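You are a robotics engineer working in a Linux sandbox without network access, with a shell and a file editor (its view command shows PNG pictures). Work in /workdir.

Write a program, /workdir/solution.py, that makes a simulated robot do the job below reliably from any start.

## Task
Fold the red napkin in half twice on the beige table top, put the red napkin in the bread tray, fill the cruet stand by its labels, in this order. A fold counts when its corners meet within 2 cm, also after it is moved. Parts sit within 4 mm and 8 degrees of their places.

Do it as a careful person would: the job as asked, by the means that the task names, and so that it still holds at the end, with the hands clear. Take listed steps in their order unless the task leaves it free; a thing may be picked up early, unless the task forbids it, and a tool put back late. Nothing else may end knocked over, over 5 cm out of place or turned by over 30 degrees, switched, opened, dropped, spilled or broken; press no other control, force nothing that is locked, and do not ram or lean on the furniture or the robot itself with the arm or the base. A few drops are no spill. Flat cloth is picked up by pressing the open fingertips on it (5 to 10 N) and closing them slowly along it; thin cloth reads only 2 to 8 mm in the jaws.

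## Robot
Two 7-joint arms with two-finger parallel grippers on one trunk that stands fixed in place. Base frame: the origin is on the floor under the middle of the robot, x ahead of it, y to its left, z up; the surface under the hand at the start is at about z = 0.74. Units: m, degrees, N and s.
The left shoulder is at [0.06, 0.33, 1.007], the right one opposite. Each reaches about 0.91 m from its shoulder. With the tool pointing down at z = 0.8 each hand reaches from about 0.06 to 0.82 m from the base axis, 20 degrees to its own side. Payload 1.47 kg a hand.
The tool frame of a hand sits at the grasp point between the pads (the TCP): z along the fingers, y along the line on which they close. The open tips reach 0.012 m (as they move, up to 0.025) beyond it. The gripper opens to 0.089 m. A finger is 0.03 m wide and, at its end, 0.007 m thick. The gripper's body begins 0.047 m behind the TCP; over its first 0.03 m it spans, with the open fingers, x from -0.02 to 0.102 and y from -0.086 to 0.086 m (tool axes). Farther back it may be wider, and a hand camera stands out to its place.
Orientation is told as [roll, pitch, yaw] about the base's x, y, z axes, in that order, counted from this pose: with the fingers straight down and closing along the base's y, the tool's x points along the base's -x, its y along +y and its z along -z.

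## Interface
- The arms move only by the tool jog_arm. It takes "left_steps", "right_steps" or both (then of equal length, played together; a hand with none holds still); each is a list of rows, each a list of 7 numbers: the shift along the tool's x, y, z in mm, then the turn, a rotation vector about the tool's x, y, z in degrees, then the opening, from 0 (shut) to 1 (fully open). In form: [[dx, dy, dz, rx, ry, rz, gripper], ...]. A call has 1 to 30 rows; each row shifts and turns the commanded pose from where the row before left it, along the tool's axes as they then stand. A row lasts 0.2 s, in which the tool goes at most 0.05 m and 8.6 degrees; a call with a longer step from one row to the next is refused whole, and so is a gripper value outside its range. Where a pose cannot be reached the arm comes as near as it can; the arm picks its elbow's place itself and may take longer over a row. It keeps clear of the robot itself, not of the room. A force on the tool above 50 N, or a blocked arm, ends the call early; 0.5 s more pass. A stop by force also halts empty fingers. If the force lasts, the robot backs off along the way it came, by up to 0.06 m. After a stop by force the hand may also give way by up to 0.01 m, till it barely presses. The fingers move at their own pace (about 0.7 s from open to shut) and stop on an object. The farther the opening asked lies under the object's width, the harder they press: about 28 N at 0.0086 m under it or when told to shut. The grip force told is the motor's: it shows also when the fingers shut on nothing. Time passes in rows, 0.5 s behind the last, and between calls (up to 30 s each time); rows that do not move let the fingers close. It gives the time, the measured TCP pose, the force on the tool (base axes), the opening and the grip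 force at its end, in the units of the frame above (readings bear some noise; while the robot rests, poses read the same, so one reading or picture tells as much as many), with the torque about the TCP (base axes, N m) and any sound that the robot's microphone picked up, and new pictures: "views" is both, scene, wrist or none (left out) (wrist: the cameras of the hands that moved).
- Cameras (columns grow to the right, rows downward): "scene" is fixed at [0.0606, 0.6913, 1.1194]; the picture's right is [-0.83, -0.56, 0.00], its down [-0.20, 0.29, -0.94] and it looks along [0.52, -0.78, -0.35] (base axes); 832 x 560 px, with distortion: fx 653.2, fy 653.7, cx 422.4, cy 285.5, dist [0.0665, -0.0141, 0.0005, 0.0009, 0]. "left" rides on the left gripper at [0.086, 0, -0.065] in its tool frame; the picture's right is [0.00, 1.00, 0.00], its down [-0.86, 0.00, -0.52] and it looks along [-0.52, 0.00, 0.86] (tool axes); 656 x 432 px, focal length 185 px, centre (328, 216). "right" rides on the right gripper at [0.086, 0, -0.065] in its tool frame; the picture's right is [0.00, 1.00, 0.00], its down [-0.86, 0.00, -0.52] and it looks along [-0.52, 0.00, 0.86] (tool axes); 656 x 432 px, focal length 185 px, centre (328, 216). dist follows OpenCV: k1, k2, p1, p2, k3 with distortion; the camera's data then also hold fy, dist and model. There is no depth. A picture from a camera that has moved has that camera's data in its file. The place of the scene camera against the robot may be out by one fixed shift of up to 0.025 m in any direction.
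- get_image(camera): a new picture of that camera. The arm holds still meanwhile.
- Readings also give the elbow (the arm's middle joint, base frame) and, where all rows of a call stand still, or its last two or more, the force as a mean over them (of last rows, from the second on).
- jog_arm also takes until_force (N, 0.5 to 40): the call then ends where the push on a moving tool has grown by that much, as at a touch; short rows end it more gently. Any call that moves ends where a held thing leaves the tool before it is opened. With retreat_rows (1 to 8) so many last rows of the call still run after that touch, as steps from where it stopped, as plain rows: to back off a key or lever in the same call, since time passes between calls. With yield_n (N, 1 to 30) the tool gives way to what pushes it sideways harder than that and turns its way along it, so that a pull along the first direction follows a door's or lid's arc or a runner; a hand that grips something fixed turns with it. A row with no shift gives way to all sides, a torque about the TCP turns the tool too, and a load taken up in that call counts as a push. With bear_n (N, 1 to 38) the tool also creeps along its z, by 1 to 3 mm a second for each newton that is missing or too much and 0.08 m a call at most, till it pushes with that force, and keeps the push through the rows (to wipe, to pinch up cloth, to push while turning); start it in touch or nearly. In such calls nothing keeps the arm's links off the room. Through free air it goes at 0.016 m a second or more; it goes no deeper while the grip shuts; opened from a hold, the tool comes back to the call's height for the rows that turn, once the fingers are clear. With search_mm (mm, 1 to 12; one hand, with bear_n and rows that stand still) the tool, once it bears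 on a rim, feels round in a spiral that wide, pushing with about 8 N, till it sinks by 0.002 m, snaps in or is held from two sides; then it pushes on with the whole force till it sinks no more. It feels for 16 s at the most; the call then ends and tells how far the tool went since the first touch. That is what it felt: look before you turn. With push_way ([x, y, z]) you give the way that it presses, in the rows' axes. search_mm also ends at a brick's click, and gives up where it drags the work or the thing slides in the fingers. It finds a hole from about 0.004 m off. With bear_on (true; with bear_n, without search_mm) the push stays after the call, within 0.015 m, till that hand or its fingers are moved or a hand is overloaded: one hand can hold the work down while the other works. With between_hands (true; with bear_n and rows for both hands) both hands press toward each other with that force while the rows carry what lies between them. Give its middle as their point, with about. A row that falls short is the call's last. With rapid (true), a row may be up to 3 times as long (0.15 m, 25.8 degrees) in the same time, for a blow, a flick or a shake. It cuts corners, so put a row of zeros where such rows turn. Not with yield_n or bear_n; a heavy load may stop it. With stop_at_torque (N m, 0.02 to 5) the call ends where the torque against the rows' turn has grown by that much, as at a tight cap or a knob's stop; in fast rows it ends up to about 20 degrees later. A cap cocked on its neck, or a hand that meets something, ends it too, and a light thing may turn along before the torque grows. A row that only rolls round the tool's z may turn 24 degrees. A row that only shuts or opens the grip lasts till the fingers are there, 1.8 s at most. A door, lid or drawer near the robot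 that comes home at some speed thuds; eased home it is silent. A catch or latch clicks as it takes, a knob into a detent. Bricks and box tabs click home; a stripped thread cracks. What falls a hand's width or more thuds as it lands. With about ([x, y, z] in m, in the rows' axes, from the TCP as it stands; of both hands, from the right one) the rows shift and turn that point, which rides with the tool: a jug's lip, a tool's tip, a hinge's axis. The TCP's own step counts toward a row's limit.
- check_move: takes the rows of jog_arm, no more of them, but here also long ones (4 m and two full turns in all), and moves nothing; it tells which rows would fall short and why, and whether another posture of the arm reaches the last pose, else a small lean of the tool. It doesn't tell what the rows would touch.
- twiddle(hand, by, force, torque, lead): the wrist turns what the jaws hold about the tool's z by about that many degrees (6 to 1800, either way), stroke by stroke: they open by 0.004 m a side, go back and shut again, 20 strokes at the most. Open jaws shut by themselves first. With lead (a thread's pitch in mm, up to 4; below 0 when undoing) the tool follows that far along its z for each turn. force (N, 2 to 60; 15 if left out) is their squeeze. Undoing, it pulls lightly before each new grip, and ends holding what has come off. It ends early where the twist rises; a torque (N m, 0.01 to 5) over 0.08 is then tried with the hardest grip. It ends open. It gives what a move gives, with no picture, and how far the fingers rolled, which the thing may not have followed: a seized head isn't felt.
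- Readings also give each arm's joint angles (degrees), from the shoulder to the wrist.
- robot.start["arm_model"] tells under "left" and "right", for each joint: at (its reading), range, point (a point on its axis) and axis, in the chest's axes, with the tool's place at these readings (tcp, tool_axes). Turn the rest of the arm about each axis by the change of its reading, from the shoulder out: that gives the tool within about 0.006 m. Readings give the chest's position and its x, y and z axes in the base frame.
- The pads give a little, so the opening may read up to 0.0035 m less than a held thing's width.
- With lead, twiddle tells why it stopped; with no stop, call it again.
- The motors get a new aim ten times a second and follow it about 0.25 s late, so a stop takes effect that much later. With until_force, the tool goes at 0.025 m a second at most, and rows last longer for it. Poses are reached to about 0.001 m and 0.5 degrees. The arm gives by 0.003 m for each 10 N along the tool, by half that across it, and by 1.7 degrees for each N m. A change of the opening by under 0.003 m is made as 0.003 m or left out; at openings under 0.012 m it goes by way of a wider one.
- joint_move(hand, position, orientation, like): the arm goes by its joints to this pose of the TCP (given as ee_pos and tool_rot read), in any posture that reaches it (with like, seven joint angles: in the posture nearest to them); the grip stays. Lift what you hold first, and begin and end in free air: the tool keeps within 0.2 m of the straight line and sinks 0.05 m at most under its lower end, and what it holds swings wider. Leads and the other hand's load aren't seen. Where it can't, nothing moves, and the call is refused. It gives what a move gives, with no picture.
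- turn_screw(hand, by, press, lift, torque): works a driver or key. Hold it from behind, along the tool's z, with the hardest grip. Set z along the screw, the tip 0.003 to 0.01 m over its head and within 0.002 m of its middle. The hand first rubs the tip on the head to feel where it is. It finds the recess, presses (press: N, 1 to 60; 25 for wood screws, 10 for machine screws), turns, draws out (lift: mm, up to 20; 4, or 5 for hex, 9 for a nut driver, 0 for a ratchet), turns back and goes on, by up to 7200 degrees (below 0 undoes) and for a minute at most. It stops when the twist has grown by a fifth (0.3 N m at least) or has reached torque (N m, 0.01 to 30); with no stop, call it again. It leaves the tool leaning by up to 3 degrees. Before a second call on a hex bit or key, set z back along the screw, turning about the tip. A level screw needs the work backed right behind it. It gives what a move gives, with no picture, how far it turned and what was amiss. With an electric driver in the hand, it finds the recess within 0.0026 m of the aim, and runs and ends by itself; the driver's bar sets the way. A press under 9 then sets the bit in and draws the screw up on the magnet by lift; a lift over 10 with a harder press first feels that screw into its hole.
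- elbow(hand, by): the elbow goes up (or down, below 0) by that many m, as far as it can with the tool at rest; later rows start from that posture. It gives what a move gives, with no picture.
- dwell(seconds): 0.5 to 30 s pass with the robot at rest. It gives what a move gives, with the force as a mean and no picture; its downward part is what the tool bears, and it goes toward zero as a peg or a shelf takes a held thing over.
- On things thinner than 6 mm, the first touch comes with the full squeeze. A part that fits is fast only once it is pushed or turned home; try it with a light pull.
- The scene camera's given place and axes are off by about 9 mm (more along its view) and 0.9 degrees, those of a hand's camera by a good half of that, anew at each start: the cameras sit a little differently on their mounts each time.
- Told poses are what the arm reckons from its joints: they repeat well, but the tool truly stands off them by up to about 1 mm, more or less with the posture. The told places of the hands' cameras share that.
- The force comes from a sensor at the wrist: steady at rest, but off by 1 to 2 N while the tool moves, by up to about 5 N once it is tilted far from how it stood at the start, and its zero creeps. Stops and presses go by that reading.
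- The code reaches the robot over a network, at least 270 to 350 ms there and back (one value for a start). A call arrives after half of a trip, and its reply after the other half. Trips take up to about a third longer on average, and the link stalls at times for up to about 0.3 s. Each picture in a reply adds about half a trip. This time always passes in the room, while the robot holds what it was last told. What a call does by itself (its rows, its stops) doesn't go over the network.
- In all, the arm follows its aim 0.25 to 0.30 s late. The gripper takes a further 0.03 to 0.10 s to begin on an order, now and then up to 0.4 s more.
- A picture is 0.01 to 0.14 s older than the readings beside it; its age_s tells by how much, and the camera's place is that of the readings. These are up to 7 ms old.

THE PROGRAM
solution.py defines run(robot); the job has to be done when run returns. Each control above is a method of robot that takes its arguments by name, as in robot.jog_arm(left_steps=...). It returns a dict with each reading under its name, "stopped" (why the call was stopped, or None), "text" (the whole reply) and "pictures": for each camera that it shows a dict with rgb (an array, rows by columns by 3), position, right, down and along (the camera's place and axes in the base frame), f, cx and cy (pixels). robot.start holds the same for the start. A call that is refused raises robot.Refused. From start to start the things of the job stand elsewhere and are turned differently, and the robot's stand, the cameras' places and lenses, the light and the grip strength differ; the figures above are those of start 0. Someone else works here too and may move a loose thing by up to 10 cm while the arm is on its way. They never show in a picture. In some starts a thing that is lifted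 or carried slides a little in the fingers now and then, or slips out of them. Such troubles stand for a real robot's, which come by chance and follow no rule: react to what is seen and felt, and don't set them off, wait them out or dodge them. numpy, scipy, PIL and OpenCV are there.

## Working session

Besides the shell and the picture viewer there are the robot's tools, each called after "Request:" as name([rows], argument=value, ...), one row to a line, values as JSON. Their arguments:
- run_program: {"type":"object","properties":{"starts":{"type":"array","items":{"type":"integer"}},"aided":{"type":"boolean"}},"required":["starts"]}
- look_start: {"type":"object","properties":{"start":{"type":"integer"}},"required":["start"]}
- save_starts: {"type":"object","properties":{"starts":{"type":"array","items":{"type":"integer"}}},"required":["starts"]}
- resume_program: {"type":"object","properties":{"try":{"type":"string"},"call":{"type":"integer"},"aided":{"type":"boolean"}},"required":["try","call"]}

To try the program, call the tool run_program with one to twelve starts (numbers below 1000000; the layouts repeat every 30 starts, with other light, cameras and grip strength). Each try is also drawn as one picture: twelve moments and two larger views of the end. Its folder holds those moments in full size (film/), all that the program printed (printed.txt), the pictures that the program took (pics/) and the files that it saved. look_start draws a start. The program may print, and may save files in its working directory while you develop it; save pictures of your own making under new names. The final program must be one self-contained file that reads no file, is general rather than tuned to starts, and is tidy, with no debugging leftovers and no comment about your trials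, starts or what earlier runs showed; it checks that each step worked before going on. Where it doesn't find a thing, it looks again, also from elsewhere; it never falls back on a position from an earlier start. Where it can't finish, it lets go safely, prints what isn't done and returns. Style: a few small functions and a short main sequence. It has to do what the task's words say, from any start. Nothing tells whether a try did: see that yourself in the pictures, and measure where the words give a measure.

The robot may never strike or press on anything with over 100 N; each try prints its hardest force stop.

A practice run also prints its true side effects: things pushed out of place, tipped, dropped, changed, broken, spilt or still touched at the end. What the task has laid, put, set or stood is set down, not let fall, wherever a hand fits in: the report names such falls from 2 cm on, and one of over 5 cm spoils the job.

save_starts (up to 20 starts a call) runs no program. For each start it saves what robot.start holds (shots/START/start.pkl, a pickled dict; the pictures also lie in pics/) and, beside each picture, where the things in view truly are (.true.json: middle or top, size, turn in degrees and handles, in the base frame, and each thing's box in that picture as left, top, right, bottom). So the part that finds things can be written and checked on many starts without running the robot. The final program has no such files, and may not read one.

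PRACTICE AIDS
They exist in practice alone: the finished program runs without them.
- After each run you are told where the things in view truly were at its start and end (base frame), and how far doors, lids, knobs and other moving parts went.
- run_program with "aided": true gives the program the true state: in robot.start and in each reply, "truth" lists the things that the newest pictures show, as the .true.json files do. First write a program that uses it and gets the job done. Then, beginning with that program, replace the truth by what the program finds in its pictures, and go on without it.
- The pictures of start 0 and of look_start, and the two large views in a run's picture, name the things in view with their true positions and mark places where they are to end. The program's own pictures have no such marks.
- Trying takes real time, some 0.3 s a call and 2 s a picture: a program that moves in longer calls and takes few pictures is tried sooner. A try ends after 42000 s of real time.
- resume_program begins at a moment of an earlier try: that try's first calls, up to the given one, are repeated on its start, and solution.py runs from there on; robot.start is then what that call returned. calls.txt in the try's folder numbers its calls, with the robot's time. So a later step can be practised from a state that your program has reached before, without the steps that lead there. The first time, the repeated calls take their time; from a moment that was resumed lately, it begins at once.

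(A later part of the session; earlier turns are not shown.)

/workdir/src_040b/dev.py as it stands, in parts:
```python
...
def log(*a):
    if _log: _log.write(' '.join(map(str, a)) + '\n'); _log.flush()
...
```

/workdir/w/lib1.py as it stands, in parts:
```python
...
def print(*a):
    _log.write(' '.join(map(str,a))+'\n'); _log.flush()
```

Request:
run_program(starts=[930,934,935,937,941,943,946,948,952,955,956,959], aided=true)

```text
start 930: the program ran to its end; ended at 655 s after 255 calls; force stops 0; side effects: none; picture: runs/041_start930/film.png
truly, at the start (base frame, m): red napkin middle [0.484, 0.128, 0.76], its own corners [[0.366, 0.164, 0.757], [0.454, 0.118, 0.741], [0.6, 0.097, 0.741], [0.422, 0.185, 0.765]], 20% lying open; beige table top top [0.66, -0.05, 0.74], turned -90.0 degrees; set basket top [0.433, -0.25, 0.744], turned -89.0 degrees; salt cellar middle [0.845, -0.327, 0.771], turned -75.0 degrees; pepper pot middle [0.484, -0.07, 0.771], turned -162.0 degrees; oil cruet middle [0.678, -0.252, 0.787], turned 99.0 degrees; vinegar cruet middle [0.734, -0.206, 0.787], turned 173.0 degrees; herb shaker middle [0.726, 0.165, 0.771], turned -127.0 degrees; bread tray middle [0.433, -0.25, 0.757], turned -89.0 degrees; cruet stand middle [0.712, -0.02, 0.752], turned -90.0 degrees
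truly, at the end (base frame, m): red napkin middle [0.45, 0.111, 0.745], its own corners [[0.533, -0.071, 0.743], [0.477, -0.032, 0.745], [0.473, 0.288, 0.753], [0.562, 0.25, 0.765]], 55% lying open; beige table top top [0.66, -0.05, 0.74], turned -90.0 degrees; set basket top [0.433, -0.25, 0.744], turned -89.0 degrees; salt cellar middle [0.845, -0.327, 0.771], turned -75.0 degrees; pepper pot middle [0.618, -0.146, 0.771], turned 180.0 degrees; oil cruet middle [0.678, -0.252, 0.787], turned 99.0 degrees; vinegar cruet middle [0.734, -0.206, 0.787], turned 173.0 degrees; herb shaker middle [0.726, 0.165, 0.771], turned -127.0 degrees; cruet stand middle [0.712, -0.02, 0.752], turned -90.0 degrees; bread tray middle [0.433, -0.25, 0.757], turned -89.0 degrees
truly, parts that move: dough mixer speed dial turns from 0 (shut) to 120 (open) degrees: 0 at the start, 0 to 0 on the way, 0 at the end; dough mixer guard turns from 0 (shut) to 80 (open) degrees: 0 at the start, 0 to 0 on the way, 0 at the end

start 934: the program ran to its end; ended at 603 s after 231 calls; force stops 0; side effects: none; picture: runs/041_start934/film.png
truly, at the start (base frame, m): red napkin middle [0.54, 0.117, 0.76], its own corners [[0.482, 0.213, 0.741], [0.521, 0.121, 0.742], [0.597, 0.065, 0.741], [0.531, 0.183, 0.772]], 20% lying open; beige table top top [0.66, 0.0, 0.74], turned -90.0 degrees; set basket top [0.418, -0.205, 0.744], turned -88.0 degrees; salt cellar middle [0.676, -0.221, 0.771], turned 168.0 degrees; pepper pot middle [0.788, -0.119, 0.771], turned 105.0 degrees; oil cruet middle [0.673, -0.284, 0.787], turned -171.0 degrees; vinegar cruet middle [0.64, -0.142, 0.787], turned 119.0 degrees; herb shaker middle [0.62, 0.285, 0.771], turned -38.0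 degrees; bread tray middle [0.418, -0.205, 0.757], turned -88.0 degrees; cruet stand middle [0.712, 0.03, 0.752], turned -90.0 degrees
truly, at the end (base frame, m): red napkin middle [0.504, 0.133, 0.745], its own corners [[0.402, 0.053, 0.764], [0.654, 0.034, 0.747], [0.645, 0.298, 0.749], [0.337, 0.252, 0.741]], 69% lying open; beige table top top [0.66, 0.0, 0.74], turned -90.0 degrees; set basket top [0.418, -0.205, 0.744], turned -88.0 degrees; salt cellar middle [0.676, -0.221, 0.771], turned 168.0 degrees; pepper pot middle [0.788, -0.119, 0.771], turned 105.0 degrees; oil cruet middle [0.673, -0.284, 0.787], turned -171.0 degrees; vinegar cruet middle [0.64, -0.142, 0.787], turned 119.0 degrees; herb shaker middle [0.724, 0.223, 0.771], turned -37.0 degrees; cruet stand middle [0.712, 0.03, 0.752], turned -90.0 degrees; bread tray middle [0.418, -0.205, 0.757], turned -88.0 degrees
truly, parts that move: dough mixer speed dial turns from 0 (shut) to 120 (open) degrees: 0 at the start, 0 to 0 on the way, 0 at the end; dough mixer guard turns from 0 (shut) to 80 (open) degrees: 0 at the start, 0 to 0 on the way, 0 at the end

start 935: the program ran to its end; ended at 396 s after 186 calls; force stops 0; side effects: none; picture: runs/041_start935/film.png
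truly, at the start (base frame, m): red napkin middle [0.54, 0.045, 0.756], its own corners [[0.464, 0.149, 0.741], [0.516, 0.055, 0.741], [0.602, -0.012, 0.741], [0.682, 0.09, 0.741]], 29% lying open; beige table top top [0.71, -0.05, 0.74], turned -90.0 degrees; set basket top [0.521, -0.199, 0.744], turned -87.0 degrees; salt cellar middle [0.645, -0.359, 0.771], turned 109.0 degrees; pepper pot middle [0.685, -0.263, 0.771], turned 114.0 degrees; oil cruet middle [0.757, -0.271, 0.787], turned 80.0 degrees; vinegar cruet middle [0.722, -0.188, 0.787], turned 12.0 degrees; herb shaker middle [0.666, -0.044, 0.771], turned 174.0 degrees; bread tray middle [0.521, -0.199, 0.757], turned -87.0 degrees; drinks fridge door middle [0.48, -0.737, 0.956], turned to 0.0 degrees (shut 0.0, open 112.0)
truly, at the end (base frame, m): red napkin middle [0.527, -0.2, 0.749], its own corners [[0.609, -0.121, 0.752], [0.598, -0.133, 0.753], [0.608, -0.121, 0.745], [0.604, -0.121, 0.746]], 24% lying open; beige table top top [0.71, -0.05, 0.74], turned -90.0 degrees; set basket top [0.521, -0.199, 0.744], turned -87.0 degrees; salt cellar middle [0.772, 0.17, 0.771], turned -167.0 degrees; pepper pot middle [0.685, -0.263, 0.771], turned 114.0 degrees; oil cruet middle [0.757, -0.271, 0.787], turned 80.0 degrees; vinegar cruet middle [0.722, -0.188, 0.787], turned 12.0 degrees; herb shaker middle [0.692, -0.35, 0.771], turned 147.0 degrees; bread tray middle [0.521, -0.199, 0.757], turned -87.0 degrees; cruet stand middle [0.762, -0.02, 0.752], turned -90.0 degrees
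truly, parts that move: drinks fridge door turns from 0 (shut) to 112 (open) degrees: 0 at the start, 0 to 0 on the way, 0 at the end; dough mixer speed dial turns from 0 (shut) to 120 (open) degrees: 0 at the start, 0 to 0 on the way, 0 at the end; dough mixer guard turns from 0 (shut) to 80 (open) degrees: 0 at the start, 0 to 0 on the way, 0 at the end

start 937: the program ran to its end; ended at 380 s after 173 calls; force stops 0; side effects: none; picture: runs/041_start937/film.png
truly, at the start (base frame, m): red napkin middle [0.516, 0.099, 0.758], its own corners [[0.394, 0.142, 0.741], [0.496, 0.097, 0.741], [0.602, 0.099, 0.741], [0.483, 0.119, 0.775]], 21% lying open; beige table top top [0.66, -0.05, 0.74], turned -90.0 degrees; set basket top [0.447, -0.251, 0.744], turned -85.0 degrees; salt cellar middle [0.617, -0.016, 0.771], turned -145.0 degrees; pepper pot middle [0.623, -0.129, 0.771], turned 109.0 degrees; oil cruet middle [0.714, -0.266, 0.787], turned 123.0 degrees; vinegar cruet middle [0.775, -0.223, 0.787], turned 149.0 degrees; herb shaker middle [0.746, 0.196, 0.771], turned -106.0 degrees; bread tray middle [0.447, -0.251, 0.757], turned -85.0 degrees; cruet stand middle [0.712, -0.02, 0.752], turned -90.0 degrees
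truly, at the end (base frame, m): red napkin middle [0.453, -0.256, 0.75], its own corners [[0.367, -0.194, 0.747], [0.377, -0.178, 0.748], [0.365, -0.179, 0.745], [0.37, -0.196, 0.745]], 24% lying open; beige table top top [0.66, -0.05, 0.74], turned -90.0 degrees; set basket top [0.447, -0.251, 0.744], turned -85.0 degrees; salt cellar middle [0.703, -0.208, 0.771], turned -148.0 degrees; pepper pot middle [0.623, -0.129, 0.771], turned 109.0 degrees; oil cruet middle [0.624, -0.207, 0.787], turned 129.0 degrees; vinegar cruet middle [0.775, -0.223, 0.787], turned 149.0 degrees; herb shaker middle [0.746, 0.196, 0.771], turned -106.0 degrees; bread tray middle [0.447, -0.251, 0.757], turned -85.0 degrees
truly, parts that move: dough mixer speed dial turns from 0 (shut) to 120 (open) degrees: 0 at the start, 0 to 0 on the way, 0 at the end; dough mixer guard turns from 0 (shut) to 80 (open) degrees: 0 at the start, 0 to 0 on the way, 0 at the end

start 941: the program ran to its end; ended at 475 s after 207 calls; force stops 0; side effects: none; picture: runs/041_start941/film.png
truly, at the start (base frame, m): red napkin middle [0.425, 0.067, 0.757], its own corners [[0.343, 0.159, 0.741], [0.401, 0.073, 0.74], [0.515, 0.021, 0.741], [0.408, 0.085, 0.783]], 22% lying open; beige table top top [0.61, -0.05, 0.74], turned -90.0 degrees; set basket top [0.442, -0.247, 0.744], turned -100.0 degrees; salt cellar middle [0.667, -0.357, 0.771], turned 146.0 degrees; pepper pot middle [0.711, -0.293, 0.771], turned -166.0 degrees; oil cruet middle [0.63, -0.258, 0.787], turned 99.0 degrees; vinegar cruet middle [0.645, -0.204, 0.787], turned 86.0 degrees; herb shaker middle [0.567, 0.05, 0.771], turned 76.0 degrees; bread tray middle [0.442, -0.247, 0.757], turned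 -100.0 degrees; cruet stand middle [0.662, -0.02, 0.752], turned -90.0 degrees; drinks fridge door middle [0.38, -0.737, 0.956], turned to 0.0 degrees (shut 0.0, open 112.0)
truly, at the end (base frame, m): red napkin middle [0.449, -0.237, 0.748], its own corners [[0.389, -0.14, 0.746], [0.389, -0.156, 0.749], [0.386, -0.141, 0.752], [0.392, -0.141, 0.747]], 25% lying open; beige table top top [0.61, -0.05, 0.74], turned -90.0 degrees; set basket top [0.442, -0.247, 0.744], turned -100.0 degrees; salt cellar middle [0.667, -0.357, 0.771], turned 146.0 degrees; pepper pot middle [0.275, -0.153, 0.771], turned -157.0 degrees; oil cruet middle [0.63, -0.258, 0.787], turned 99.0 degrees; vinegar cruet middle [0.645, -0.204, 0.787], turned 86.0 degrees; herb shaker middle [0.676, 0.168, 0.771], turned 90.0 degrees; bread tray middle [0.442, -0.247, 0.757], turned -100.0 degrees; cruet stand middle [0.662, -0.02, 0.752], turned -90.0 degrees
truly, parts that move: drinks fridge door turns from 0 (shut) to 112 (open) degrees: 0 at the start, 0 to 0 on the way, 0 at the end; dough mixer speed dial turns from 0 (shut) to 120 (open) degrees: 0 at the start, 0 to 0 on the way, 0 at the end; dough mixer guard turns from 0 (shut) to 80 (open) degrees: 0 at the start, 0 to 0 on the way, 0 at the end

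start 943: the program ran to its end; ended at 485 s after 218 calls; force stops 0; side effects: none; picture: runs/041_start943/film.png
truly, at the start (base frame, m): red napkin middle [0.446, 0.169, 0.759], its own corners [[0.352, 0.255, 0.749], [0.43, 0.173, 0.741], [0.53, 0.142, 0.741], [0.408, 0.207, 0.782]], 22% lying open; beige table top top [0.56, 0.0, 0.74], turned -90.0 degrees; set basket top [0.417, -0.212, 0.744], turned -89.0 degrees; salt cellar middle [0.507, -0.036, 0.771], turned 113.0 degrees; pepper pot middle [0.663, -0.13, 0.771], turned -96.0 degrees; oil cruet middle [0.604, -0.282, 0.787], turned -145.0 degrees; vinegar cruet middle [0.602, -0.163, 0.787], turned -114.0 degrees; herb shaker middle [0.531, 0.279, 0.771], turned 79.0 degrees; cruet stand middle [0.612, 0.03, 0.752], turned -90.0 degrees; bread tray middle [0.417, -0.212, 0.757], turned -89.0 degrees
truly, at the end (base frame, m): red napkin middle [0.424, -0.202, 0.748], its own corners [[0.504, -0.12, 0.748], [0.493, -0.133, 0.75], [0.503, -0.118, 0.745], [0.497, -0.119, 0.747]], 24% lying open; beige table top top [0.56, 0.0, 0.74], turned -90.0 degrees; set basket top [0.417, -0.212, 0.744], turned -89.0 degrees; salt cellar middle [0.602, -0.179, 0.771], turned 110.0 degrees; pepper pot middle [0.663, -0.13, 0.771], turned -96.0 degrees; oil cruet middle [0.604, -0.282, 0.787], turned -145.0 degrees; vinegar cruet middle [0.241, -0.156, 0.787], turned -117.0 degrees; herb shaker middle [0.622, 0.282, 0.771], turned 80.0 degrees; bread tray middle [0.417, -0.212, 0.757], turned -89.0 degrees; cruet stand middle [0.612, 0.03, 0.752], turned -90.0 degrees; cruet set leaflet middle [0.807, -0.042, 0.873], turned -90.0 degrees
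truly, parts that move: dough mixer speed dial turns from 0 (shut) to 120 (open) degrees: 0 at the start, 0 to 0 on the way, 0 at the end; dough mixer guard turns from 0 (shut) to 80 (open) degrees: 0 at the start, 0 to 0 on the way, 0 at the end

start 946: the program ran to its end; ended at 428 s after 192 calls; force stops 0; side effects: none; picture: runs/041_start946/film.png
truly, at the start (base frame, m): red napkin middle [0.469, 0.056, 0.758], its own corners [[0.364, 0.133, 0.741], [0.444, 0.067, 0.741], [0.575, 0.016, 0.741], [0.44, 0.131, 0.765]], 24% lying open; beige table top top [0.56, 0.0, 0.74], turned -90.0 degrees; set basket top [0.327, -0.177, 0.744], turned -89.0 degrees; salt cellar middle [0.525, -0.231, 0.771], turned -2.0 degrees; pepper pot middle [0.522, -0.153, 0.771], turned -72.0 degrees; oil cruet middle [0.611, -0.273, 0.787], turned -8.0 degrees; vinegar cruet middle [0.616, -0.204, 0.787], turned 92.0 degrees; herb shaker middle [0.488, 0.3, 0.771], turned 16.0 degrees; bread tray middle [0.327, -0.177, 0.757], turned -89.0 degrees; cruet stand middle [0.612, 0.03, 0.752], turned -90.0 degrees
truly, at the end (base frame, m): red napkin middle [0.33, -0.186, 0.752], its own corners [[0.412, -0.114, 0.747], [0.376, -0.13, 0.749], [0.41, -0.099, 0.745], [0.405, -0.101, 0.748]], 23% lying open; beige table top top [0.56, 0.0, 0.74], turned -90.0 degrees; set basket top [0.327, -0.177, 0.744], turned -89.0 degrees; salt cellar middle [0.525, -0.231, 0.771], turned -2.0 degrees; pepper pot middle [0.545, -0.149, 0.771], turned -71.0 degrees; oil cruet middle [0.611, -0.273, 0.787], turned -8.0 degrees; vinegar cruet middle [0.616, -0.204, 0.787], turned 92.0 degrees; herb shaker middle [0.621, 0.3, 0.771], turned 17.0 degrees;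 bread tray middle [0.327, -0.177, 0.757], turned -89.0 degrees; cruet stand middle [0.612, 0.03, 0.752], turned -90.0 degrees; cruet set leaflet middle [0.794, -0.104, 0.873], turned -92.0 degrees
truly, parts that move: dough mixer speed dial turns from 0 (shut) to 120 (open) degrees: 0 at the start, 0 to 0 on the way, 0 at the end; dough mixer guard turns from 0 (shut) to 80 (open) degrees: 0 at the start, 0 to 0 on the way, 0 at the end

start 948: the program ran to its end; ended at 654 s after 290 calls; force stops 0; side effects: none; picture: runs/041_start948/film.png
truly, at the start (base frame, m): red napkin middle [0.413, 0.097, 0.76], its own corners [[0.339, 0.199, 0.748], [0.389, 0.103, 0.742], [0.506, 0.021, 0.741], [0.404, 0.146, 0.757]], 21% lying open; beige table top top [0.61, -0.05, 0.74], turned -90.0 degrees; set basket top [0.411, -0.236, 0.744], turned -71.0 degrees; salt cellar middle [0.662, -0.291, 0.771], turned 133.0 degrees; pepper pot middle [0.625, 0.159, 0.771], turned 139.0 degrees; oil cruet middle [0.63, -0.371, 0.787], turned -171.0 degrees; vinegar cruet middle [0.663, -0.197, 0.787], turned 26.0 degrees; herb shaker middle [0.514, 0.213, 0.771], turned 177.0 degrees; drinks fridge door middle [0.38, -0.737, 0.956], turned to 0.0 degrees (shut 0.0, open 112.0); drink can middle [0.568, -0.56, 0.852], turned -91.0 degrees; drink can middle [0.57, -0.648, 0.852], turned -92.0 degrees; cruet stand middle [0.662, -0.02, 0.752], turned -90.0 degrees; drink can middle [0.569, -0.739, 0.852], turned -90.0 degrees; drink can middle [0.648, -0.559, 0.852], turned -90.0 degrees
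truly, at the end (base frame, m): red napkin middle [0.442, 0.24, 0.755], its own corners [[0.418, 0.168, 0.767], [0.519, 0.306, 0.749], [0.324, 0.305, 0.742], [0.556, 0.231, 0.742]], 22% lying open; beige table top top [0.61, -0.05, 0.74], turned -90.0 degrees; set basket top [0.411, -0.236, 0.744], turned -71.0 degrees; salt cellar middle [0.662, -0.291, 0.771], turned 133.0 degrees; pepper pot middle [0.675, 0.172, 0.771], turned 142.0 degrees; oil cruet middle [0.63, -0.371, 0.787], turned -171.0 degrees; vinegar cruet middle [0.596, -0.206, 0.787], turned 27.0 degrees; herb shaker middle [0.675, 0.252, 0.771], turned -177.0 degrees; cruet stand middle [0.662, -0.02, 0.752], turned -90.0 degrees; bread tray middle [0.411, -0.236, 0.757], turned -71.0 degrees
truly, parts that move: drinks fridge door turns from 0 (shut) to 112 (open) degrees: 0 at the start, 0 to 0 on the way, 0 at the end; dough mixer speed dial turns from 0 (shut) to 120 (open) degrees: 0 at the start, 0 to 0 on the way, 0 at the end; dough mixer guard turns from 0 (shut) to 80 (open) degrees: 0 at the start, 0 to 0 on the way, 0 at the end; dough mixer hook turns from 0 (shut) to 180 (open) degrees: 0 at the start, 0 to 0 on the way, 0 at the end

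start 952: the program ran to its end; ended at 869 s after 334 calls; force stops 0; side effects: none; picture: runs/041_start952/film.png
truly, at the start (base frame, m): red napkin middle [0.588, 0.274, 0.758], its own corners [[0.492, 0.372, 0.741], [0.566, 0.281, 0.741], [0.71, 0.228, 0.741], [0.573, 0.349, 0.769]], 23% lying open; beige table top top [0.71, 0.1, 0.74], turned -90.0 degrees; set basket top [0.466, -0.026, 0.744], turned -90.0 degrees; salt cellar middle [0.715, -0.153, 0.771], turned 103.0 degrees; pepper pot middle [0.644, 0.084, 0.771], turned 11.0 degrees; oil cruet middle [0.641, -0.101, 0.787], turned -133.0 degrees; vinegar cruet middle [0.67, -0.024, 0.787], turned 44.0 degrees; herb shaker middle [0.684, 0.36, 0.771], turned 111.0 degrees; drinks fridge door middle [0.48, -0.587, 0.956], turned to 0.0 degrees (shut 0.0, open 112.0); drink can middle [0.669, -0.589, 0.852], turned -90.0 degrees; drink can middle [0.67, -0.498, 0.852], turned -92.0 degrees; bread tray middle [0.466, -0.026, 0.757], turned -90.0 degrees; drink can middle [0.668, -0.41, 0.852], turned -91.0 degrees
truly, at the end (base frame, m): red napkin middle [0.484, 0.285, 0.747], its own corners [[0.666, 0.181, 0.741], [0.368, 0.116, 0.741], [0.425, 0.372, 0.755], [0.544, 0.419, 0.743]], 64% lying open; beige table top top [0.71, 0.1, 0.74], turned -90.0 degrees; set basket top [0.45, -0.025, 0.744], turned -85.0 degrees; salt cellar middle [0.715, -0.153, 0.771], turned 103.0 degrees; pepper pot middle [0.749, -0.071, 0.771], turned 12.0 degrees; oil cruet middle [0.63, -0.172, 0.787], turned -141.0 degrees; vinegar cruet middle [0.67, -0.071, 0.787], turned 40.0 degrees; herb shaker middle [0.771, 0.349, 0.771], turned 110.0 degrees; bread tray middle [0.45, -0.025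, 0.757], turned -85.0 degrees; cruet stand middle [0.762, 0.13, 0.752], turned -90.0 degrees
truly, parts that move: drinks fridge door turns from 0 (shut) to 112 (open) degrees: 0 at the start, 0 to 0 on the way, 0 at the end; dough mixer guard turns from 0 (shut) to 80 (open) degrees: 0 at the start, 0 to 0 on the way, 0 at the end; dough mixer speed dial turns from 0 (shut) to 120 (open) degrees: 0 at the start, 0 to 0 on the way, 0 at the end

start 955: the program ran to its end; ended at 707 s after 321 calls; force stops 0; side effects: none; picture: runs/041_start955/film.png
truly, at the start (base frame, m): red napkin middle [0.428, 0.098, 0.758], its own corners [[0.347, 0.203, 0.744], [0.393, 0.099, 0.741], [0.498, 0.08, 0.741], [0.436, 0.111, 0.759]], 22% lying open; beige table top top [0.61, -0.05, 0.74], turned -90.0 degrees; set basket top [0.383, -0.233, 0.744], turned -93.0 degrees; salt cellar middle [0.633, -0.181, 0.771], turned -101.0 degrees; pepper pot middle [0.576, 0.03, 0.771], turned 157.0 degrees; oil cruet middle [0.697, -0.251, 0.787], turned -13.0 degrees; vinegar cruet middle [0.547, -0.098, 0.787], turned 140.0 degrees; herb shaker middle [0.73, -0.097, 0.771], turned -24.0 degrees; bread tray middle [0.383, -0.233, 0.757], turned -93.0 degrees; cruet stand middle [0.662, -0.02, 0.752], turned -90.0 degrees
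truly, at the end (base frame, m): red napkin middle [0.398, 0.13, 0.75], its own corners [[0.297, -0.033, 0.749], [0.542, 0.128, 0.743], [0.339, 0.294, 0.741], [0.396, 0.119, 0.74]], 33% lying open; beige table top top [0.61, -0.05, 0.74], turned -90.0 degrees; set basket top [0.383, -0.233, 0.744], turned -93.0 degrees; salt cellar middle [0.569, -0.161, 0.771], turned -102.0 degrees; pepper pot middle [0.675, 0.173, 0.771], turned 158.0 degrees; oil cruet middle [0.697, -0.251, 0.787], turned -13.0 degrees; vinegar cruet middle [0.635, -0.208, 0.787], turned 142.0 degrees; herb shaker middle [0.73, -0.097, 0.771], turned -24.0 degrees; cruet stand middle [0.662, -0.02, 0.752], turned -90.0 degrees; bread tray middle [0.383, -0.233, 0.757], turned -93.0 degrees
truly, parts that move: dough mixer speed dial turns from 0 (shut) to 120 (open) degrees: 0 at the start, 0 to 0 on the way, 0 at the end; dough mixer guard turns from 0 (shut) to 80 (open) degrees: 0 at the start, 0 to 0 on the way, 0 at the end

start 956: the program ran to its end; ended at 663 s after 281 calls; force stops 0; side effects: none; picture: runs/041_start956/film.png
truly, at the start (base frame, m): red napkin middle [0.467, 0.135, 0.76], its own corners [[0.403, 0.232, 0.744], [0.444, 0.142, 0.742], [0.529, 0.096, 0.741], [0.491, 0.181, 0.766]], 20% lying open; beige table top top [0.66, 0.0, 0.74], turned -90.0 degrees; set basket top [0.425, -0.183, 0.744], turned -85.0 degrees; salt cellar middle [0.745, -0.134, 0.771], turned -22.0 degrees; pepper pot middle [0.787, -0.026, 0.771], turned -82.0 degrees; oil cruet middle [0.712, -0.293, 0.787], turned 25.0 degrees; vinegar cruet middle [0.638, -0.116, 0.787], turned -103.0 degrees; herb shaker middle [0.642, 0.116, 0.771], turned -91.0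 degrees; bread tray middle [0.425, -0.183, 0.757], turned -85.0 degrees; cruet stand middle [0.712, 0.03, 0.752], turned -90.0 degrees
truly, at the end (base frame, m): red napkin middle [0.493, 0.18, 0.742], its own corners [[0.352, -0.005, 0.741], [0.348, 0.308, 0.748], [0.635, 0.364, 0.74], [0.618, 0.065, 0.741]], 93% lying open; beige table top top [0.66, 0.0, 0.74], turned -90.0 degrees; set basket top [0.425, -0.183, 0.744], turned -85.0 degrees; salt cellar middle [0.745, -0.134, 0.771], turned -22.0 degrees; pepper pot middle [0.602, -0.099, 0.771], turned -81.0 degrees; oil cruet middle [0.712, -0.293, 0.787], turned 25.0 degrees; vinegar cruet middle [0.642, -0.157, 0.787], turned -102.0 degrees; herb shaker middle [0.724, 0.22, 0.771], turned -80.0 degrees; cruet stand middle [0.712, 0.03, 0.752], turned -90.0 degrees; bread tray middle [0.425, -0.183, 0.757], turned -85.0 degrees
truly, parts that move: dough mixer speed dial turns from 0 (shut) to 120 (open) degrees: 0 at the start, 0 to 0 on the way, 0 at the end; dough mixer guard turns from 0 (shut) to 80 (open) degrees: 0 at the start, 0 to 0 on the way, 0 at the end

start 959: the program ran to its end; ended at 577 s after 235 calls; force stops 0; side effects: none; picture: runs/041_start959/film.png
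truly, at the start (base frame, m): red napkin middle [0.392, 0.153, 0.756], its own corners [[0.297, 0.242, 0.754], [0.375, 0.171, 0.741], [0.496, 0.109, 0.741], [0.371, 0.213, 0.775]], 22% lying open; beige table top top [0.56, 0.0, 0.74], turned -90.0 degrees; set basket top [0.325, -0.181, 0.744], turned -93.0 degrees; salt cellar middle [0.531, 0.067, 0.771], turned -26.0 degrees; pepper pot middle [0.67, -0.163, 0.771], turned -106.0 degrees; oil cruet middle [0.497, -0.24, 0.787], turned -91.0 degrees; vinegar cruet middle [0.549, -0.179, 0.787], turned -94.0 degrees; herb shaker middle [0.596, 0.256, 0.771], turned 97.0 degrees; drinks fridge door middle [0.33, -0.687, 0.956], turned to 0.0 degrees (shut 0.0, open 112.0); drink can middle [0.519, -0.689, 0.852], turned -90.0 degrees; drink can middle [0.52, -0.598, 0.852], turned -92.0 degrees; cruet stand middle [0.612, 0.03, 0.752], turned -90.0 degrees; drink can middle [0.518, -0.51, 0.852], turned -91.0 degrees; cruet set leaflet middle [0.792, 0.109, 0.873], turned -89.0 degrees; drink can middle [0.6, -0.691, 0.852], turned -92.0 degrees; drink can middle [0.599, -0.6, 0.852], turned -92.0 degrees
truly, at the end (base frame, m): red napkin middle [0.318, 0.207, 0.748], its own corners [[0.272, 0.35, 0.749], [0.358, 0.299, 0.741], [0.241, 0.001, 0.751], [0.442, 0.227, 0.741]], 38% lying open; beige table top top [0.56, 0.0, 0.74], turned -90.0 degrees; set basket top [0.325, -0.181, 0.744], turned -93.0 degrees; salt cellar middle [0.521, -0.099, 0.771], turned -24.0 degrees; pepper pot middle [0.67, -0.163, 0.771], turned -106.0 degrees; oil cruet middle [0.497, -0.24, 0.787], turned -91.0 degrees; vinegar cruet middle [0.549, -0.179, 0.787], turned -94.0 degrees; herb shaker middle [0.621, 0.221, 0.771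], turned 97.0 degrees; cruet stand middle [0.612, 0.03, 0.752], turned -90.0 degrees; bread tray middle [0.325, -0.181, 0.757], turned -93.0 degrees
truly, parts that move: drinks fridge door turns from 0 (shut) to 112 (open) degrees: 0 at the start, 0 to 0 on the way, 0 at the end; dough mixer speed dial turns from 0 (shut) to 120 (open) degrees: 0 at the start, 0 to 0 on the way, 0 at the end; dough mixer guard turns from 0 (shut) to 80 (open) degrees: 0 at the start, 0 to 0 on the way, 0 at the end
```

```bash
cd /workdir; for d in runs/041_*; do echo "== $d"; grep -E "no topple|  fallen|RIGHTING|  close|STOOD|want|cmp.*\['|STOP|SHORT|Trace|Error|REFUSED" $d/log.txt | cut -c1-190; done
```

```text
== runs/041_start930
  fallen salt [  0.824   0.089 -98.   ] 0.77 err [-20.9 416.2] tilt 0 z [0.74, 0.802]
no topple
  #35 t74.5 STOP stopped in row 3 (right hand): the force on the tool changed by as much as was asked; the 
  #48 t111.9 STOP stopped in row 3 (right hand): the force on the tool changed by as much as was asked; the 
  #60 t148.5 STOP stopped in row 1 (right hand): the force on the tool changed by as much as was asked; the 
  #207 t553.5 STOP stopped in row 10 (right hand): the force on the tool changed by as much as was asked; the
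  #248 t637.2 STOP stopped in row 1 (right hand): the force on the tool changed by as much as was asked; the 
Traceback (most recent call last):
== runs/041_start934
  fallen pepper [ 0.69   0.088 88.   ] 0.41 err [-98.1 206.6] tilt 0 z [0.74, 0.802]
  #24 t56.4 STOP stopped in row 7 (left hand): the force on the tool changed by as much as was asked; the c
  #49 t103.5 STOP stopped in row 7 (left hand): the force on the tool changed by as much as was asked; the c
  #62 t136.6 STOP stopped in row 4 (right hand): the force on the tool changed by as much as was asked; the 
  #156 t371.9 STOP stopped in row 1 (right hand): the force on the tool changed by as much as was asked; the 
  #176 t435.6 STOP stopped in row 1 (right hand): the held thing left the tool; the commanded pose is now the
  #187 t475.6 STOP stopped in row 3 (right hand): the force on the tool changed by as much as was asked; the 
  #199 t513.9 STOP stopped in row 1 (right hand): the force on the tool changed by as much as was asked; the 
  #211 t552.6 STOP stopped in row 1 (right hand): the force on the tool changed by as much as was asked; the 
Traceback (most recent call last):
== runs/041_start935
  #25 t53.8 STOP stopped in row 7 (right hand): the force on the tool changed by as much as was asked; the 
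  #50 t101.9 STOP stopped in row 7 (left hand): the force on the tool changed by as much as was asked; the c
  #62 t126.7 STOP stopped in row 7 (right hand): the force on the tool changed by as much as was asked; the 
  #75 t159.6 STOP stopped in row 4 (right hand): the force on the tool changed by as much as was asked; the 
  #97 t218.0 STOP stopped in row 11 (right hand): the force on the tool changed by as much as was asked; the
SHORT [('left', array([ 0.521, -0.246,  0.835,  3.126,  7.467,  0.806]), array([ 0.62 , -0.174,  0.821, 92.85 ,  5.943, -5.355,  0.089]))]
SHORT [('left', array([ 0.519, -0.245,  0.856,  3.127,  7.667,  0.817]), array([ 0.521, -0.246,  0.9  ,  3.126,  7.467,  0.806,  0.089]))]
== runs/041_start937
  #24 t51.8 STOP stopped in row 7 (right hand): the force on the tool changed by as much as was asked; the 
  #49 t97.8 STOP stopped in row 7 (right hand): the force on the tool changed by as much as was asked; the 
  #84 t195.8 STOP stopped in row 7 (right hand): the force on the tool changed by as much as was asked; the 
  #141 t312.3 STOP stopped in row 3 (left hand): the held thing left the tool; the commanded pose is now the 
SHORT [('left', array([ 0.447, -0.295,  0.788,  4.754,  7.608,  1.431]), array([ 0.449, -0.296,  0.842,  4.841,  7.722,  1.252,  0.04 ]))]
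== runs/041_start941
  fallen salt [ 0.478 -0.391 -3.   ] 0.77 err [-188.6  -33.6] tilt 0 z [0.74, 0.802]
  #25 t62.6 STOP stopped in row 8 (right hand): the force on the tool changed by as much as was asked; the 
  fallen salt [  0.783  -0.016 100.   ] 0.77 err [116.5 341.1] tilt 0 z [0.74, 0.802]
  #50 t120.8 STOP stopped in row 8 (left hand): the force on the tool changed by as much as was asked; the c
  #61 t140.0 STOP stopped in row 8 (left hand): the force on the tool changed by as much as was asked; the c
  #74 t173.4 STOP stopped in row 2 (right hand): the force on the tool changed by as much as was asked; the 
SHORT [('left', array([ 0.436, -0.286,  0.8  , -9.498,  0.411,  0.641]), array([ 0.437, -0.287,  0.841, -9.598,  0.413,  0.64 ,  0.04 ]))]
== runs/041_start943
  #26 t57.2 STOP stopped in row 7 (right hand): the force on the tool changed by as much as was asked; the 
  #51 t106.0 STOP stopped in row 8 (left hand): the force on the tool changed by as much as was asked; the c
  #62 t128.8 STOP stopped in row 7 (left hand): the force on the tool changed by as much as was asked; the c
  #75 t156.6 STOP stopped in row 7 (right hand): the force on the tool changed by as much as was asked; the 
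  #88 t184.5 STOP stopped in row 2 (right hand): the force on the tool changed by as much as was asked; the 
  #120 t275.6 STOP stopped in row 9 (right hand): the force on the tool changed by as much as was asked; the 
  #205 t453.9 STOP stopped in row 3 (left hand): the held thing left the tool; the commanded pose is now the 
== runs/041_start946
  #24 t49.1 STOP stopped in row 7 (left hand): the force on the tool changed by as much as was asked; the c
  #49 t94.2 STOP stopped in row 7 (left hand): the force on the tool changed by as much as was asked; the c
  #94 t223.3 STOP stopped in row 8 (right hand): the force on the tool changed by as much as was asked; the 
  #151 t342.5 STOP stopped in row 3 (left hand): the held thing left the tool; the commanded pose is now the 
== runs/041_start948
  #26 t53.0 STOP stopped in row 8 (right hand): the force on the tool changed by as much as was asked; the 
  #51 t99.7 STOP stopped in row 7 (left hand): the force on the tool changed by as much as was asked; the c
  #63 t124.9 STOP stopped in row 8 (right hand): the force on the tool changed by as much as was asked; the 
  #75 t148.2 STOP stopped in row 7 (left hand): the force on the tool changed by as much as was asked; the c
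  #88 t182.8 STOP stopped in row 3 (right hand): the force on the tool changed by as much as was asked; the 
  #217 t479.1 STOP stopped in row 9 (right hand): the force on the tool changed by as much as was asked; the 
  #247 t542.0 STOP stopped in row 1 (left hand): the held thing left the tool; the commanded pose is now the 
  #262 t580.0 STOP stopped in row 1 (right hand): the force on the tool changed by as much as was asked; the 
  #283 t636.1 STOP stopped in row 2 (right hand): the held thing left the tool; the commanded pose is now the
Traceback (most recent call last):
== runs/041_start952
  #26 t56.0 STOP stopped in row 7 (right hand): the force on the tool changed by as much as was asked; the 
  #51 t107.2 STOP stopped in row 7 (right hand): the force on the tool changed by as much as was asked; the 
  #64 t132.9 STOP stopped in row 7 (left hand): the force on the tool changed by as much as was asked; the c
  #76 t157.0 STOP stopped in row 8 (right hand): the force on the tool changed by as much as was asked; the 
  #89 t184.3 STOP stopped in row 7 (left hand): the force on the tool changed by as much as was asked; the c
  #133 t328.0 STOP stopped in row 1 (right hand): the force on the tool changed by as much as was asked; the 
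  #165 t423.3 STOP stopped in row 8 (right hand): the force on the tool changed by as much as was asked; the 
SHORT [('left', array([ 0.387,  0.412,  0.769, 90.5  ,  0.501, -0.096]), array([ 0.385,  0.413,  0.769, 90.   ,  0.   ,  0.   ,  0.   ])), ('right', array([ 0.402,  0.109,  0.799, 89.591,  2
SHORT [('left', array([ 0.641,  0.413,  0.808, 90.2  ,  0.1  ,  0.1  ]), array([ 0.642,  0.414,  0.837, 90.2  ,  0.1  ,  0.1  ,  0.04 ])), ('right', array([  0.638,   0.107,   0.786, -90.   
  #278 t697.6 STOP stopped in row 1 (right hand): the force on the tool changed by as much as was asked; the 
  #290 t737.1 STOP stopped in row 1 (right hand): the force on the tool changed by as much as was asked; the 
  #301 t768.3 STOP stopped in row 5 (right hand): the held thing left the tool; the commanded pose is now the
  #327 t849.2 STOP stopped in row 1 (right hand): the force on the tool changed by as much as was asked; the 
Traceback (most recent call last):
== runs/041_start955
  #24 t50.1 STOP stopped in row 7 (right hand): the force on the tool changed by as much as was asked; the 
  #49 t97.7 STOP stopped in row 8 (left hand): the force on the tool changed by as much as was asked; the c
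  #61 t123.5 STOP stopped in row 7 (right hand): the force on the tool changed by as much as was asked; the 
  #106 t247.2 STOP stopped in row 7 (right hand): the force on the tool changed by as much as was asked; the 
  #168 t370.5 STOP stopped in row 1 (right hand): the force on the tool changed by as much as was asked; the 
  #190 t433.1 STOP stopped in row 7 (right hand): the force on the tool changed by as much as was asked; the 
  #301 t650.7 STOP stopped in row 15 (left hand): the held thing left the tool; the commanded pose is now the
Traceback (most recent call last):
== runs/041_start956
  #24 t46.7 STOP stopped in row 7 (left hand): the force on the tool changed by as much as was asked; the c
  #49 t89.6 STOP stopped in row 8 (left hand): the force on the tool changed by as much as was asked; the c
  #61 t114.3 STOP stopped in row 7 (right hand): the force on the tool changed by as much as was asked; the 
  #73 t139.0 STOP stopped in row 7 (left hand): the force on the tool changed by as much as was asked; the c
  #86 t169.1 STOP stopped in row 4 (right hand): the force on the tool changed by as much as was asked; the 
  #136 t304.0 STOP stopped in row 8 (right hand): the force on the tool changed by as much as was asked; the 
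  #208 t489.5 STOP stopped in row 8 (right hand): the force on the tool changed by as much as was asked; the 
  #244 t572.1 STOP stopped in row 2 (right hand): the force on the tool changed by as much as was asked; the 
Traceback (most recent call last):
== runs/041_start959
  #26 t50.9 STOP stopped in row 8 (left hand): the force on the tool changed by as much as was asked; the c
  #51 t96.1 STOP stopped in row 7 (left hand): the force on the tool changed by as much as was asked; the c
  #62 t114.5 STOP stopped in row 7 (left hand): the force on the tool changed by as much as was asked; the c
  #75 t147.4 STOP stopped in row 2 (right hand): the force on the tool changed by as much as was asked; the 
  #216 t516.1 STOP stopped in row 1 (right hand): the force on the tool changed by as much as was asked; the 
  #228 t558.4 STOP stopped in row 1 (right hand): the force on the tool changed by as much as was asked; the 
Traceback (most recent call last):
```

```bash
cd /workdir; cat > w/b7.py <<'E'
import sys,glob,re,numpy as np
def cs(l): return np.array(eval(l[l.index('[['):l.index(']]')+2]))
for d in sorted(glob.glob(f'runs/{sys.argv[1]}_*')):
    L=open(d+'/log.txt').read().split('\n'); o=[]
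    for i,l in enumerate(L):
        w=l.split()
        if l.startswith('ROUND'): o.append(f"{float(w[5]):.2f}@{float(w[-3]):.0f}")
        if l.startswith('pair'): o.append('pinch' if 0 else {'True':'h','False':'t','F':'f'}[w[1]])
        if l.startswith('SMOOTH'): o.append('sm')
        if l.startswith('targets'): o.append(f"[D{w[1]} {float(w[w.index('span')+1])*1e3:.0f} m{float(w[-1])*1e3:.0f}]")
        if l.startswith('F1 abort'): o.append('ABORT')
        if l.startswith('ST f1'): c=cs(l); o.append('L(%d,%d)R(%d,%d)'%(*(c[0]-c[1])[:2],*((c[3]-c[2])[:2])))
        if l.startswith('HEMGAP'): o.append('hg'+w[2])
        if l.startswith('LOPS'): o.append('lop'+','.join(w[1:3]))
        if l.startswith('RELAY'): o.append('\n      '+w[1])
        if l.startswith('TABLE OK'): o.append('TOK')
        if l.startswith('DONE'): o.append('DONE')
        if l.startswith('GAP') and L[i+1].startswith('ST'):
            c=cs(L[i+1]); e=(c-(c[1]+c[2])/2)[:,:2]; o.append('{top %d,%d l2 %d,%d bot %d,%d true %s seen %s}'%(*e[0],*e[1],*e[3],L[i+1].split()[2],w[1]))
        if l.startswith('FINISH'): o.append(l)
    print(d[-3:],' '.join(o))
E
python3 w/b7.py 041
```

```text
930 0.18@87 t 0.35@129 t 0.64@162 h 0.79@192 h 0.80@218 h 0.87@243 h 0.85@268 sm sm 0.85@309 h 0.86@336 sm 0.88@354 h 0.89@380 sm 0.88@399 h 0.84@423 h 0.84@458 h 0.94@482 sm sm sm 0.95@533 h [D0 334 m24] L(9,-58)R(9,-15) hg55 hg17 0.56@593 h 0.55@616 t 0.58@654 FINISH t 653.7 wall 2014
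934 0.18@116 t 0.52@159 h 0.99@189 h [D0 324 m7] L(7,-2)R(3,-6) hg11 hg9 0.51@240 0.49@266 0.49@293 0.50@319 h 0.45@350 t 0.48@390 h 0.58@421 t 0.59@453 t 0.65@492 t 0.47@531 t 0.50@567 h 0.73@602 FINISH t 601.8 wall 1993
935 0.29@136 t 0.53@176 h 1.03@200 h [D0 323 m4] L(0,-8)R(2,3) hg7 hg5 0.52@250 lop3,0 {top -15,1 l2 0,3 bot -14,0 true 17 seen 14} 
      H {top -17,1 l2 0,3 bot -8,1 true 19 seen 16} 
      L {top -19,-3 l2 -1,2 bot -7,1 true 22 seen 18} 
      T {top -12,-8 l2 0,2 bot 0,1 true 18 seen 320} FINISH t 396.3 wall 1378
937 0.20@110 t 0.46@146 h 0.96@176 h [D0 321 m10] L(5,0)R(4,-4) hg4 hg8 0.51@227 lop-1,6 {top -2,1 l2 1,-5 bot -21,1 true 23 seen 13} 
      L {top -16,1 l2 0,-6 bot -20,2 true 23 seen 13} 
      H {top -17,2 l2 0,-5 bot -20,2 true 21 seen 16} 
      T {top -15,6 l2 0,-6 bot -17,3 true 20 seen 15} FINISH t 379.5 wall 1267
941 0.21@151 t 0.47@190 h 0.92@214 h 1.03@250 h [D0 324 m6] L(-2,-6)R(-2,0) hg4 hg7 0.53@301 lop-4,-6 {top 1,-6 l2 1,4 bot -20,5 true 24 seen 11} 
      H {top -13,-4 l2 -1,3 bot -15,6 true 20 seen 23} 
      L {top -16,-4 l2 -1,4 bot -15,6 true 19 seen 19} 
      T {top -14,-3 l2 0,3 bot 1,0 true 16 seen 15} FINISH t 474.9 wall 1525
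943 0.20@170 t 0.46@198 h 0.81@224 h 1.00@255 h [D0 324 m8] L(1,-9)R(-5,-1) hg4 hg11 0.52@309 lop3,-3 {top 4,-5 l2 3,5 bot -16,6 true 24 seen 8} 
      L {top -1,-6 l2 0,4 bot -7,7 true 14 seen 12} 
      H {top -2,-12 l2 -1,4 bot -5,6 true 20 seen 19} 
      T {top -13,-7 l2 0,3 bot 1,3 true 19 seen 18} FINISH t 484.9 wall 1492
946 0.23@105 t 0.47@150 h 0.93@175 h 1.03@204 h [D0 329 m7] L(5,-10)R(-1,2) hg13 hg4 0.52@257 lop2,-2 {top 4,-7 l2 2,2 bot -12,2 true 19 seen 12} 
      L {top -28,-8 l2 -5,4 bot 1,2 true 34 seen 33} 
      H {top -28,-6 l2 -6,4 bot 3,1 true 35 seen 35} 
      T {top -26,-30 l2 -6,4 bot 8,1 true 46 seen 17} FINISH t 428.1 wall 1532
948 0.19@159 t 0.54@200 h 0.96@224 h [D0 325 m8] L(-2,7)R(2,-2) hg11 hg8 0.49@274 lop4,-1 0.49@311 lop35,-22 0.51@342 lop35,-25 0.50@374 h 0.53@405 h 0.54@431 h 0.92@462 h [D0 299 m6] [D1 301 m4] L(16,-8)R(-48,2) hg33 hg9 0.51@523 t 0.25@563 t 0.47@596 h 0.49@617 t 0.20@652 FINISH t 652.5 wall 2095
952 0.21@196 t 0.22@235 t 0.22@275 f 0.20@307 t 0.45@346 h 0.83@377 h 0.95@402 h [D0 316 m15] [D1 316 m16] [D2 316 m17] [D3 316 m17] ABORT 0.84@476 h 0.85@501 h 0.97@530 sm 1.01@543 h [D0 331 m7] L(-13,3)R(-6,-15) hg15 hg51 0.52@600 h 0.48@632 h 0.51@656 h 0.51@680 t 0.48@711 t 0.50@756 t 0.26@790 f 0.27@828 t 0.67@867 FINISH t 867.4 wall 2600
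955 0.22@138 t 0.50@172 h 0.84@198 h 1.04@228 h [D0 323 m7] L(0,-6)R(-6,0) hg5 hg6 0.53@279 0.51@305 0.51@326 0.52@352 t 0.51@388 h 0.97@412 h [D0 321 m4] L(-1,-4)R(-3,-31) hg5 hg35 0.53@477 h 1.00@506 h [D0 325 m4] L(-24,-6)R(1,-2) hg11 hg4 0.52@555 0.50@582 lop24,-7 0.51@613 0.50@635 t 0.28@669 t 0.33@706 FINISH t 706.1 wall 2225
956 0.20@150 t 0.48@184 h 0.94@214 h 0.94@238 sm 0.95@261 h 1.02@285 h [D0 317 m29] [D1 316 m29] [D2 316 m29] [D3 316 m29] ABORT 0.95@356 sm 0.96@374 h 0.93@398 sm sm 0.92@426 h 0.99@450 sm 0.99@469 h [D0 327 m12] L(0,-4)R(-6,-2) hg6 hg40 0.52@523 h 0.49@553 t 0.71@585 h 0.84@612 h 0.88@637 h 0.98@662 FINISH t 662.2 wall 1913
959 0.20@126 t 0.33@165 h 0.85@196 h 0.84@231 h 1.01@263 h [D0 330 m3] L(0,-8)R(0,-4) hg4 hg25 0.51@318 h 0.45@347 h 0.50@372 h 0.47@396 h 0.48@422 h 0.46@446 h 0.53@472 h 0.56@496 t 0.57@532 t 0.38@576 FINISH t 575.6 wall 1971
```

```bash
cd /workdir; ls w/x*.py; grep -n -i "roll" w/x*.py | cut -c1-260 | head -30
```

```text
w/x1.py
w/x10.py
w/x11.py
w/x12.py
w/x13.py
w/x14.py
w/x15.py
w/x2.py
w/x3.py
w/x4.py
w/x5.py
w/x6.py
w/x7.py
w/x8.py
w/x9.py
w/x6.py:2:def _rolled(stops,r): return [(a,h,n+(5 if i==0 else 0),r*min(1,max(0,(h-.03)/.07))) for i,(a,h,n,_) in enumerate(stops)]
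w/x6.py:7:LANDINGS.update({k:[(.16-a,h,n,-r) for a,h,n,r in _rolled(LANDINGS[b],55)] for k,b in ('DA','EB')})
w/x7.py:102:    way=heading(sc.tray[2]-90); facing=max(left_of(unit(corners-np.roll(corners,-1,0))),key=lambda out:-out@op)
```

```bash
cd /workdir; for s in 934 955 948 959; do echo == $s; grep -E "^MID|pinched|LOPS|^pair|ROUND" runs/041_start$s/log.txt | sed -E 's/.*(pinched [a-z]+).* F (\[[^]]*\]) w ([0-9.]+)/\1 \3/; s/^(ROUND [0-9]+) call [0-9]+ (area [0-9.]+).*/\n\2/; s/^(MID [a-z]+).*/\1/; s/^(pair [A-Za-z]+).*/\1/' | tr '\n' ' ' | sed 's/ area/\narea/g; s/pinched //g' | tail -12; echo; done
```

```text
== 934
area 0.507 MID left left 0.002 right 0.0035   NAP [[0.599, 0.325, 0.742], [0.593, 0.325, 0.741], [0.311, 0.212, 0.742], [0.32, 0.211, 0.743]] top 0.773 mm [  6   9 296 301 304 309] 
area 0.495 MID left left 0.002 right 0.0027   NAP [[0.592, 0.327, 0.742], [0.583, 0.328, 0.741], [0.304, 0.208, 0.742], [0.321, 0.216, 0.746]] top 0.773 mm [  9  19 285 293 304 312] 
area 0.493 MID left left 0.01 right 0.002   NAP [[0.588, 0.325, 0.741], [0.575, 0.327, 0.741], [0.305, 0.211, 0.743], [0.326, 0.222, 0.746]] top 0.775 mm [ 13  24 270 282 294 305] 
area 0.496 pair True left 0.002 right 0.0032 
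area 0.447 pair False left 0.0015 right 0.0025 
area 0.484 pair True left 0.002 right 0.002 
area 0.584 pair False left 0.0025 right 0.0 
area 0.592 pair False left 0.0025 right 0.0025 
area 0.645 pair False left 0.002 right 0.0027 
area 0.469 pair False left 0.0025 right 0.002 
area 0.497 pair True left 0.0025 right 0.0027 
area 0.729 
== 955
area 0.513 MID right left 0.0024 right 0.01   NAP [[0.63, 0.116, 0.741], [0.621, 0.111, 0.744], [0.347, 0.015, 0.742], [0.347, 0.019, 0.741]] top 0.776 mm [  4  11 289 290 299 300] 
area 0.515 pair False left 0.002 right 0.002 
area 0.505 pair True left 0.0016 right 0.002 
area 0.967 pair True left 0.002 right 0.0024 
area 0.527 pair True left 0.01 right 0.0024 
area 1.002 pair True left 0.0024 right 0.002 
area 0.519 MID right left 0.0024 right 0.002   NAP [[0.35, 0.001, 0.741], [0.62, 0.137, 0.741], [0.595, 0.129, 0.742], [0.352, 0.004, 0.747]] top 0.773 mm [  7  26 273 276 299 302] 
area 0.502 MID right left 0.0104 right 0.0028   NAP [[0.341, 0.004, 0.741], [0.614, 0.12, 0.741], [0.588, 0.114, 0.742], [0.351, 0.006, 0.746]] top 0.775 mm [ 11  27 260 270 287 297] LOPSIDED 24 -7 -14 
area 0.511 MID right left 0.002 right 0.002   NAP [[0.352, 0.012, 0.742], [0.632, 0.115, 0.741], [0.598, 0.1, 0.741], [0.355, 0.014, 0.747]] top 0.774 mm [  6  37 258 261 295 298] 
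area 0.503 pair False left 0.01 right 0.002 
area 0.283 pair False left 0.0028 right 0.0024 
area 0.332 
== 948
area 0.491 MID left left 0.0029 right 0.0029   NAP [[0.547, 0.286, 0.741], [0.552, 0.276, 0.741], [0.266, 0.193, 0.745], [0.276, 0.196, 0.745]] top 0.776 mm [ 10  11 286 287 296 298] LOPSIDED 4 -1 1 
area 0.495 MID left left 0.0059 right 0.0084   NAP [[0.489, 0.285, 0.741], [0.529, 0.273, 0.741], [0.244, 0.18, 0.748], [0.237, 0.161, 0.742]] top 0.778 mm [ 21  42 267 281 300 313] LOPSIDED 35 -22 -16 
area 0.514 MID left left 0.0035 right 0.0033   NAP [[0.502, 0.295, 0.741], [0.544, 0.286, 0.741], [0.267, 0.182, 0.748], [0.261, 0.164, 0.742]] top 0.777 mm [ 20  43 261 274 296 308] LOPSIDED 35 -25 -18 
area 0.498 pair True left 0.002 right 0.002 
area 0.529 pair True left 0.0029 right 0.0015 
area 0.544 pair True left 0.0024 right 0.0024 
area 0.92 pair True left 0.0024 right 0.0024 
area 0.509 pair False left 0.0033 right 0.0029 
area 0.254 pair False left 0.0029 right 0.0029 
area 0.474 pair True left 0.0 right 0.0029 
area 0.491 pair False left 0.0033 right 0.0029 
area 0.204 
== 959
area 0.838 pair True left 0.0021 right 0.0021 
area 1.006 pair True left 0.0021 right 0.0021 
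area 0.507 pair True left 0.0032 right 0.0037 
area 0.45 pair True left 0.0023 right 0.0023 
area 0.499 pair True left 0.0021 right 0.0032 
area 0.469 pair True left 0.0039 right 0.0039 
area 0.485 pair True left 0.0023 right 0.0032 
area 0.457 pair True left 0.0037 right 0.0021 
area 0.53 pair True left 0.0023 right 0.0021 
area 0.565 pair False left 0.0028 right 0.0021 
area 0.575 pair False left 0.0021 right 0.0021 
area 0.378 
```

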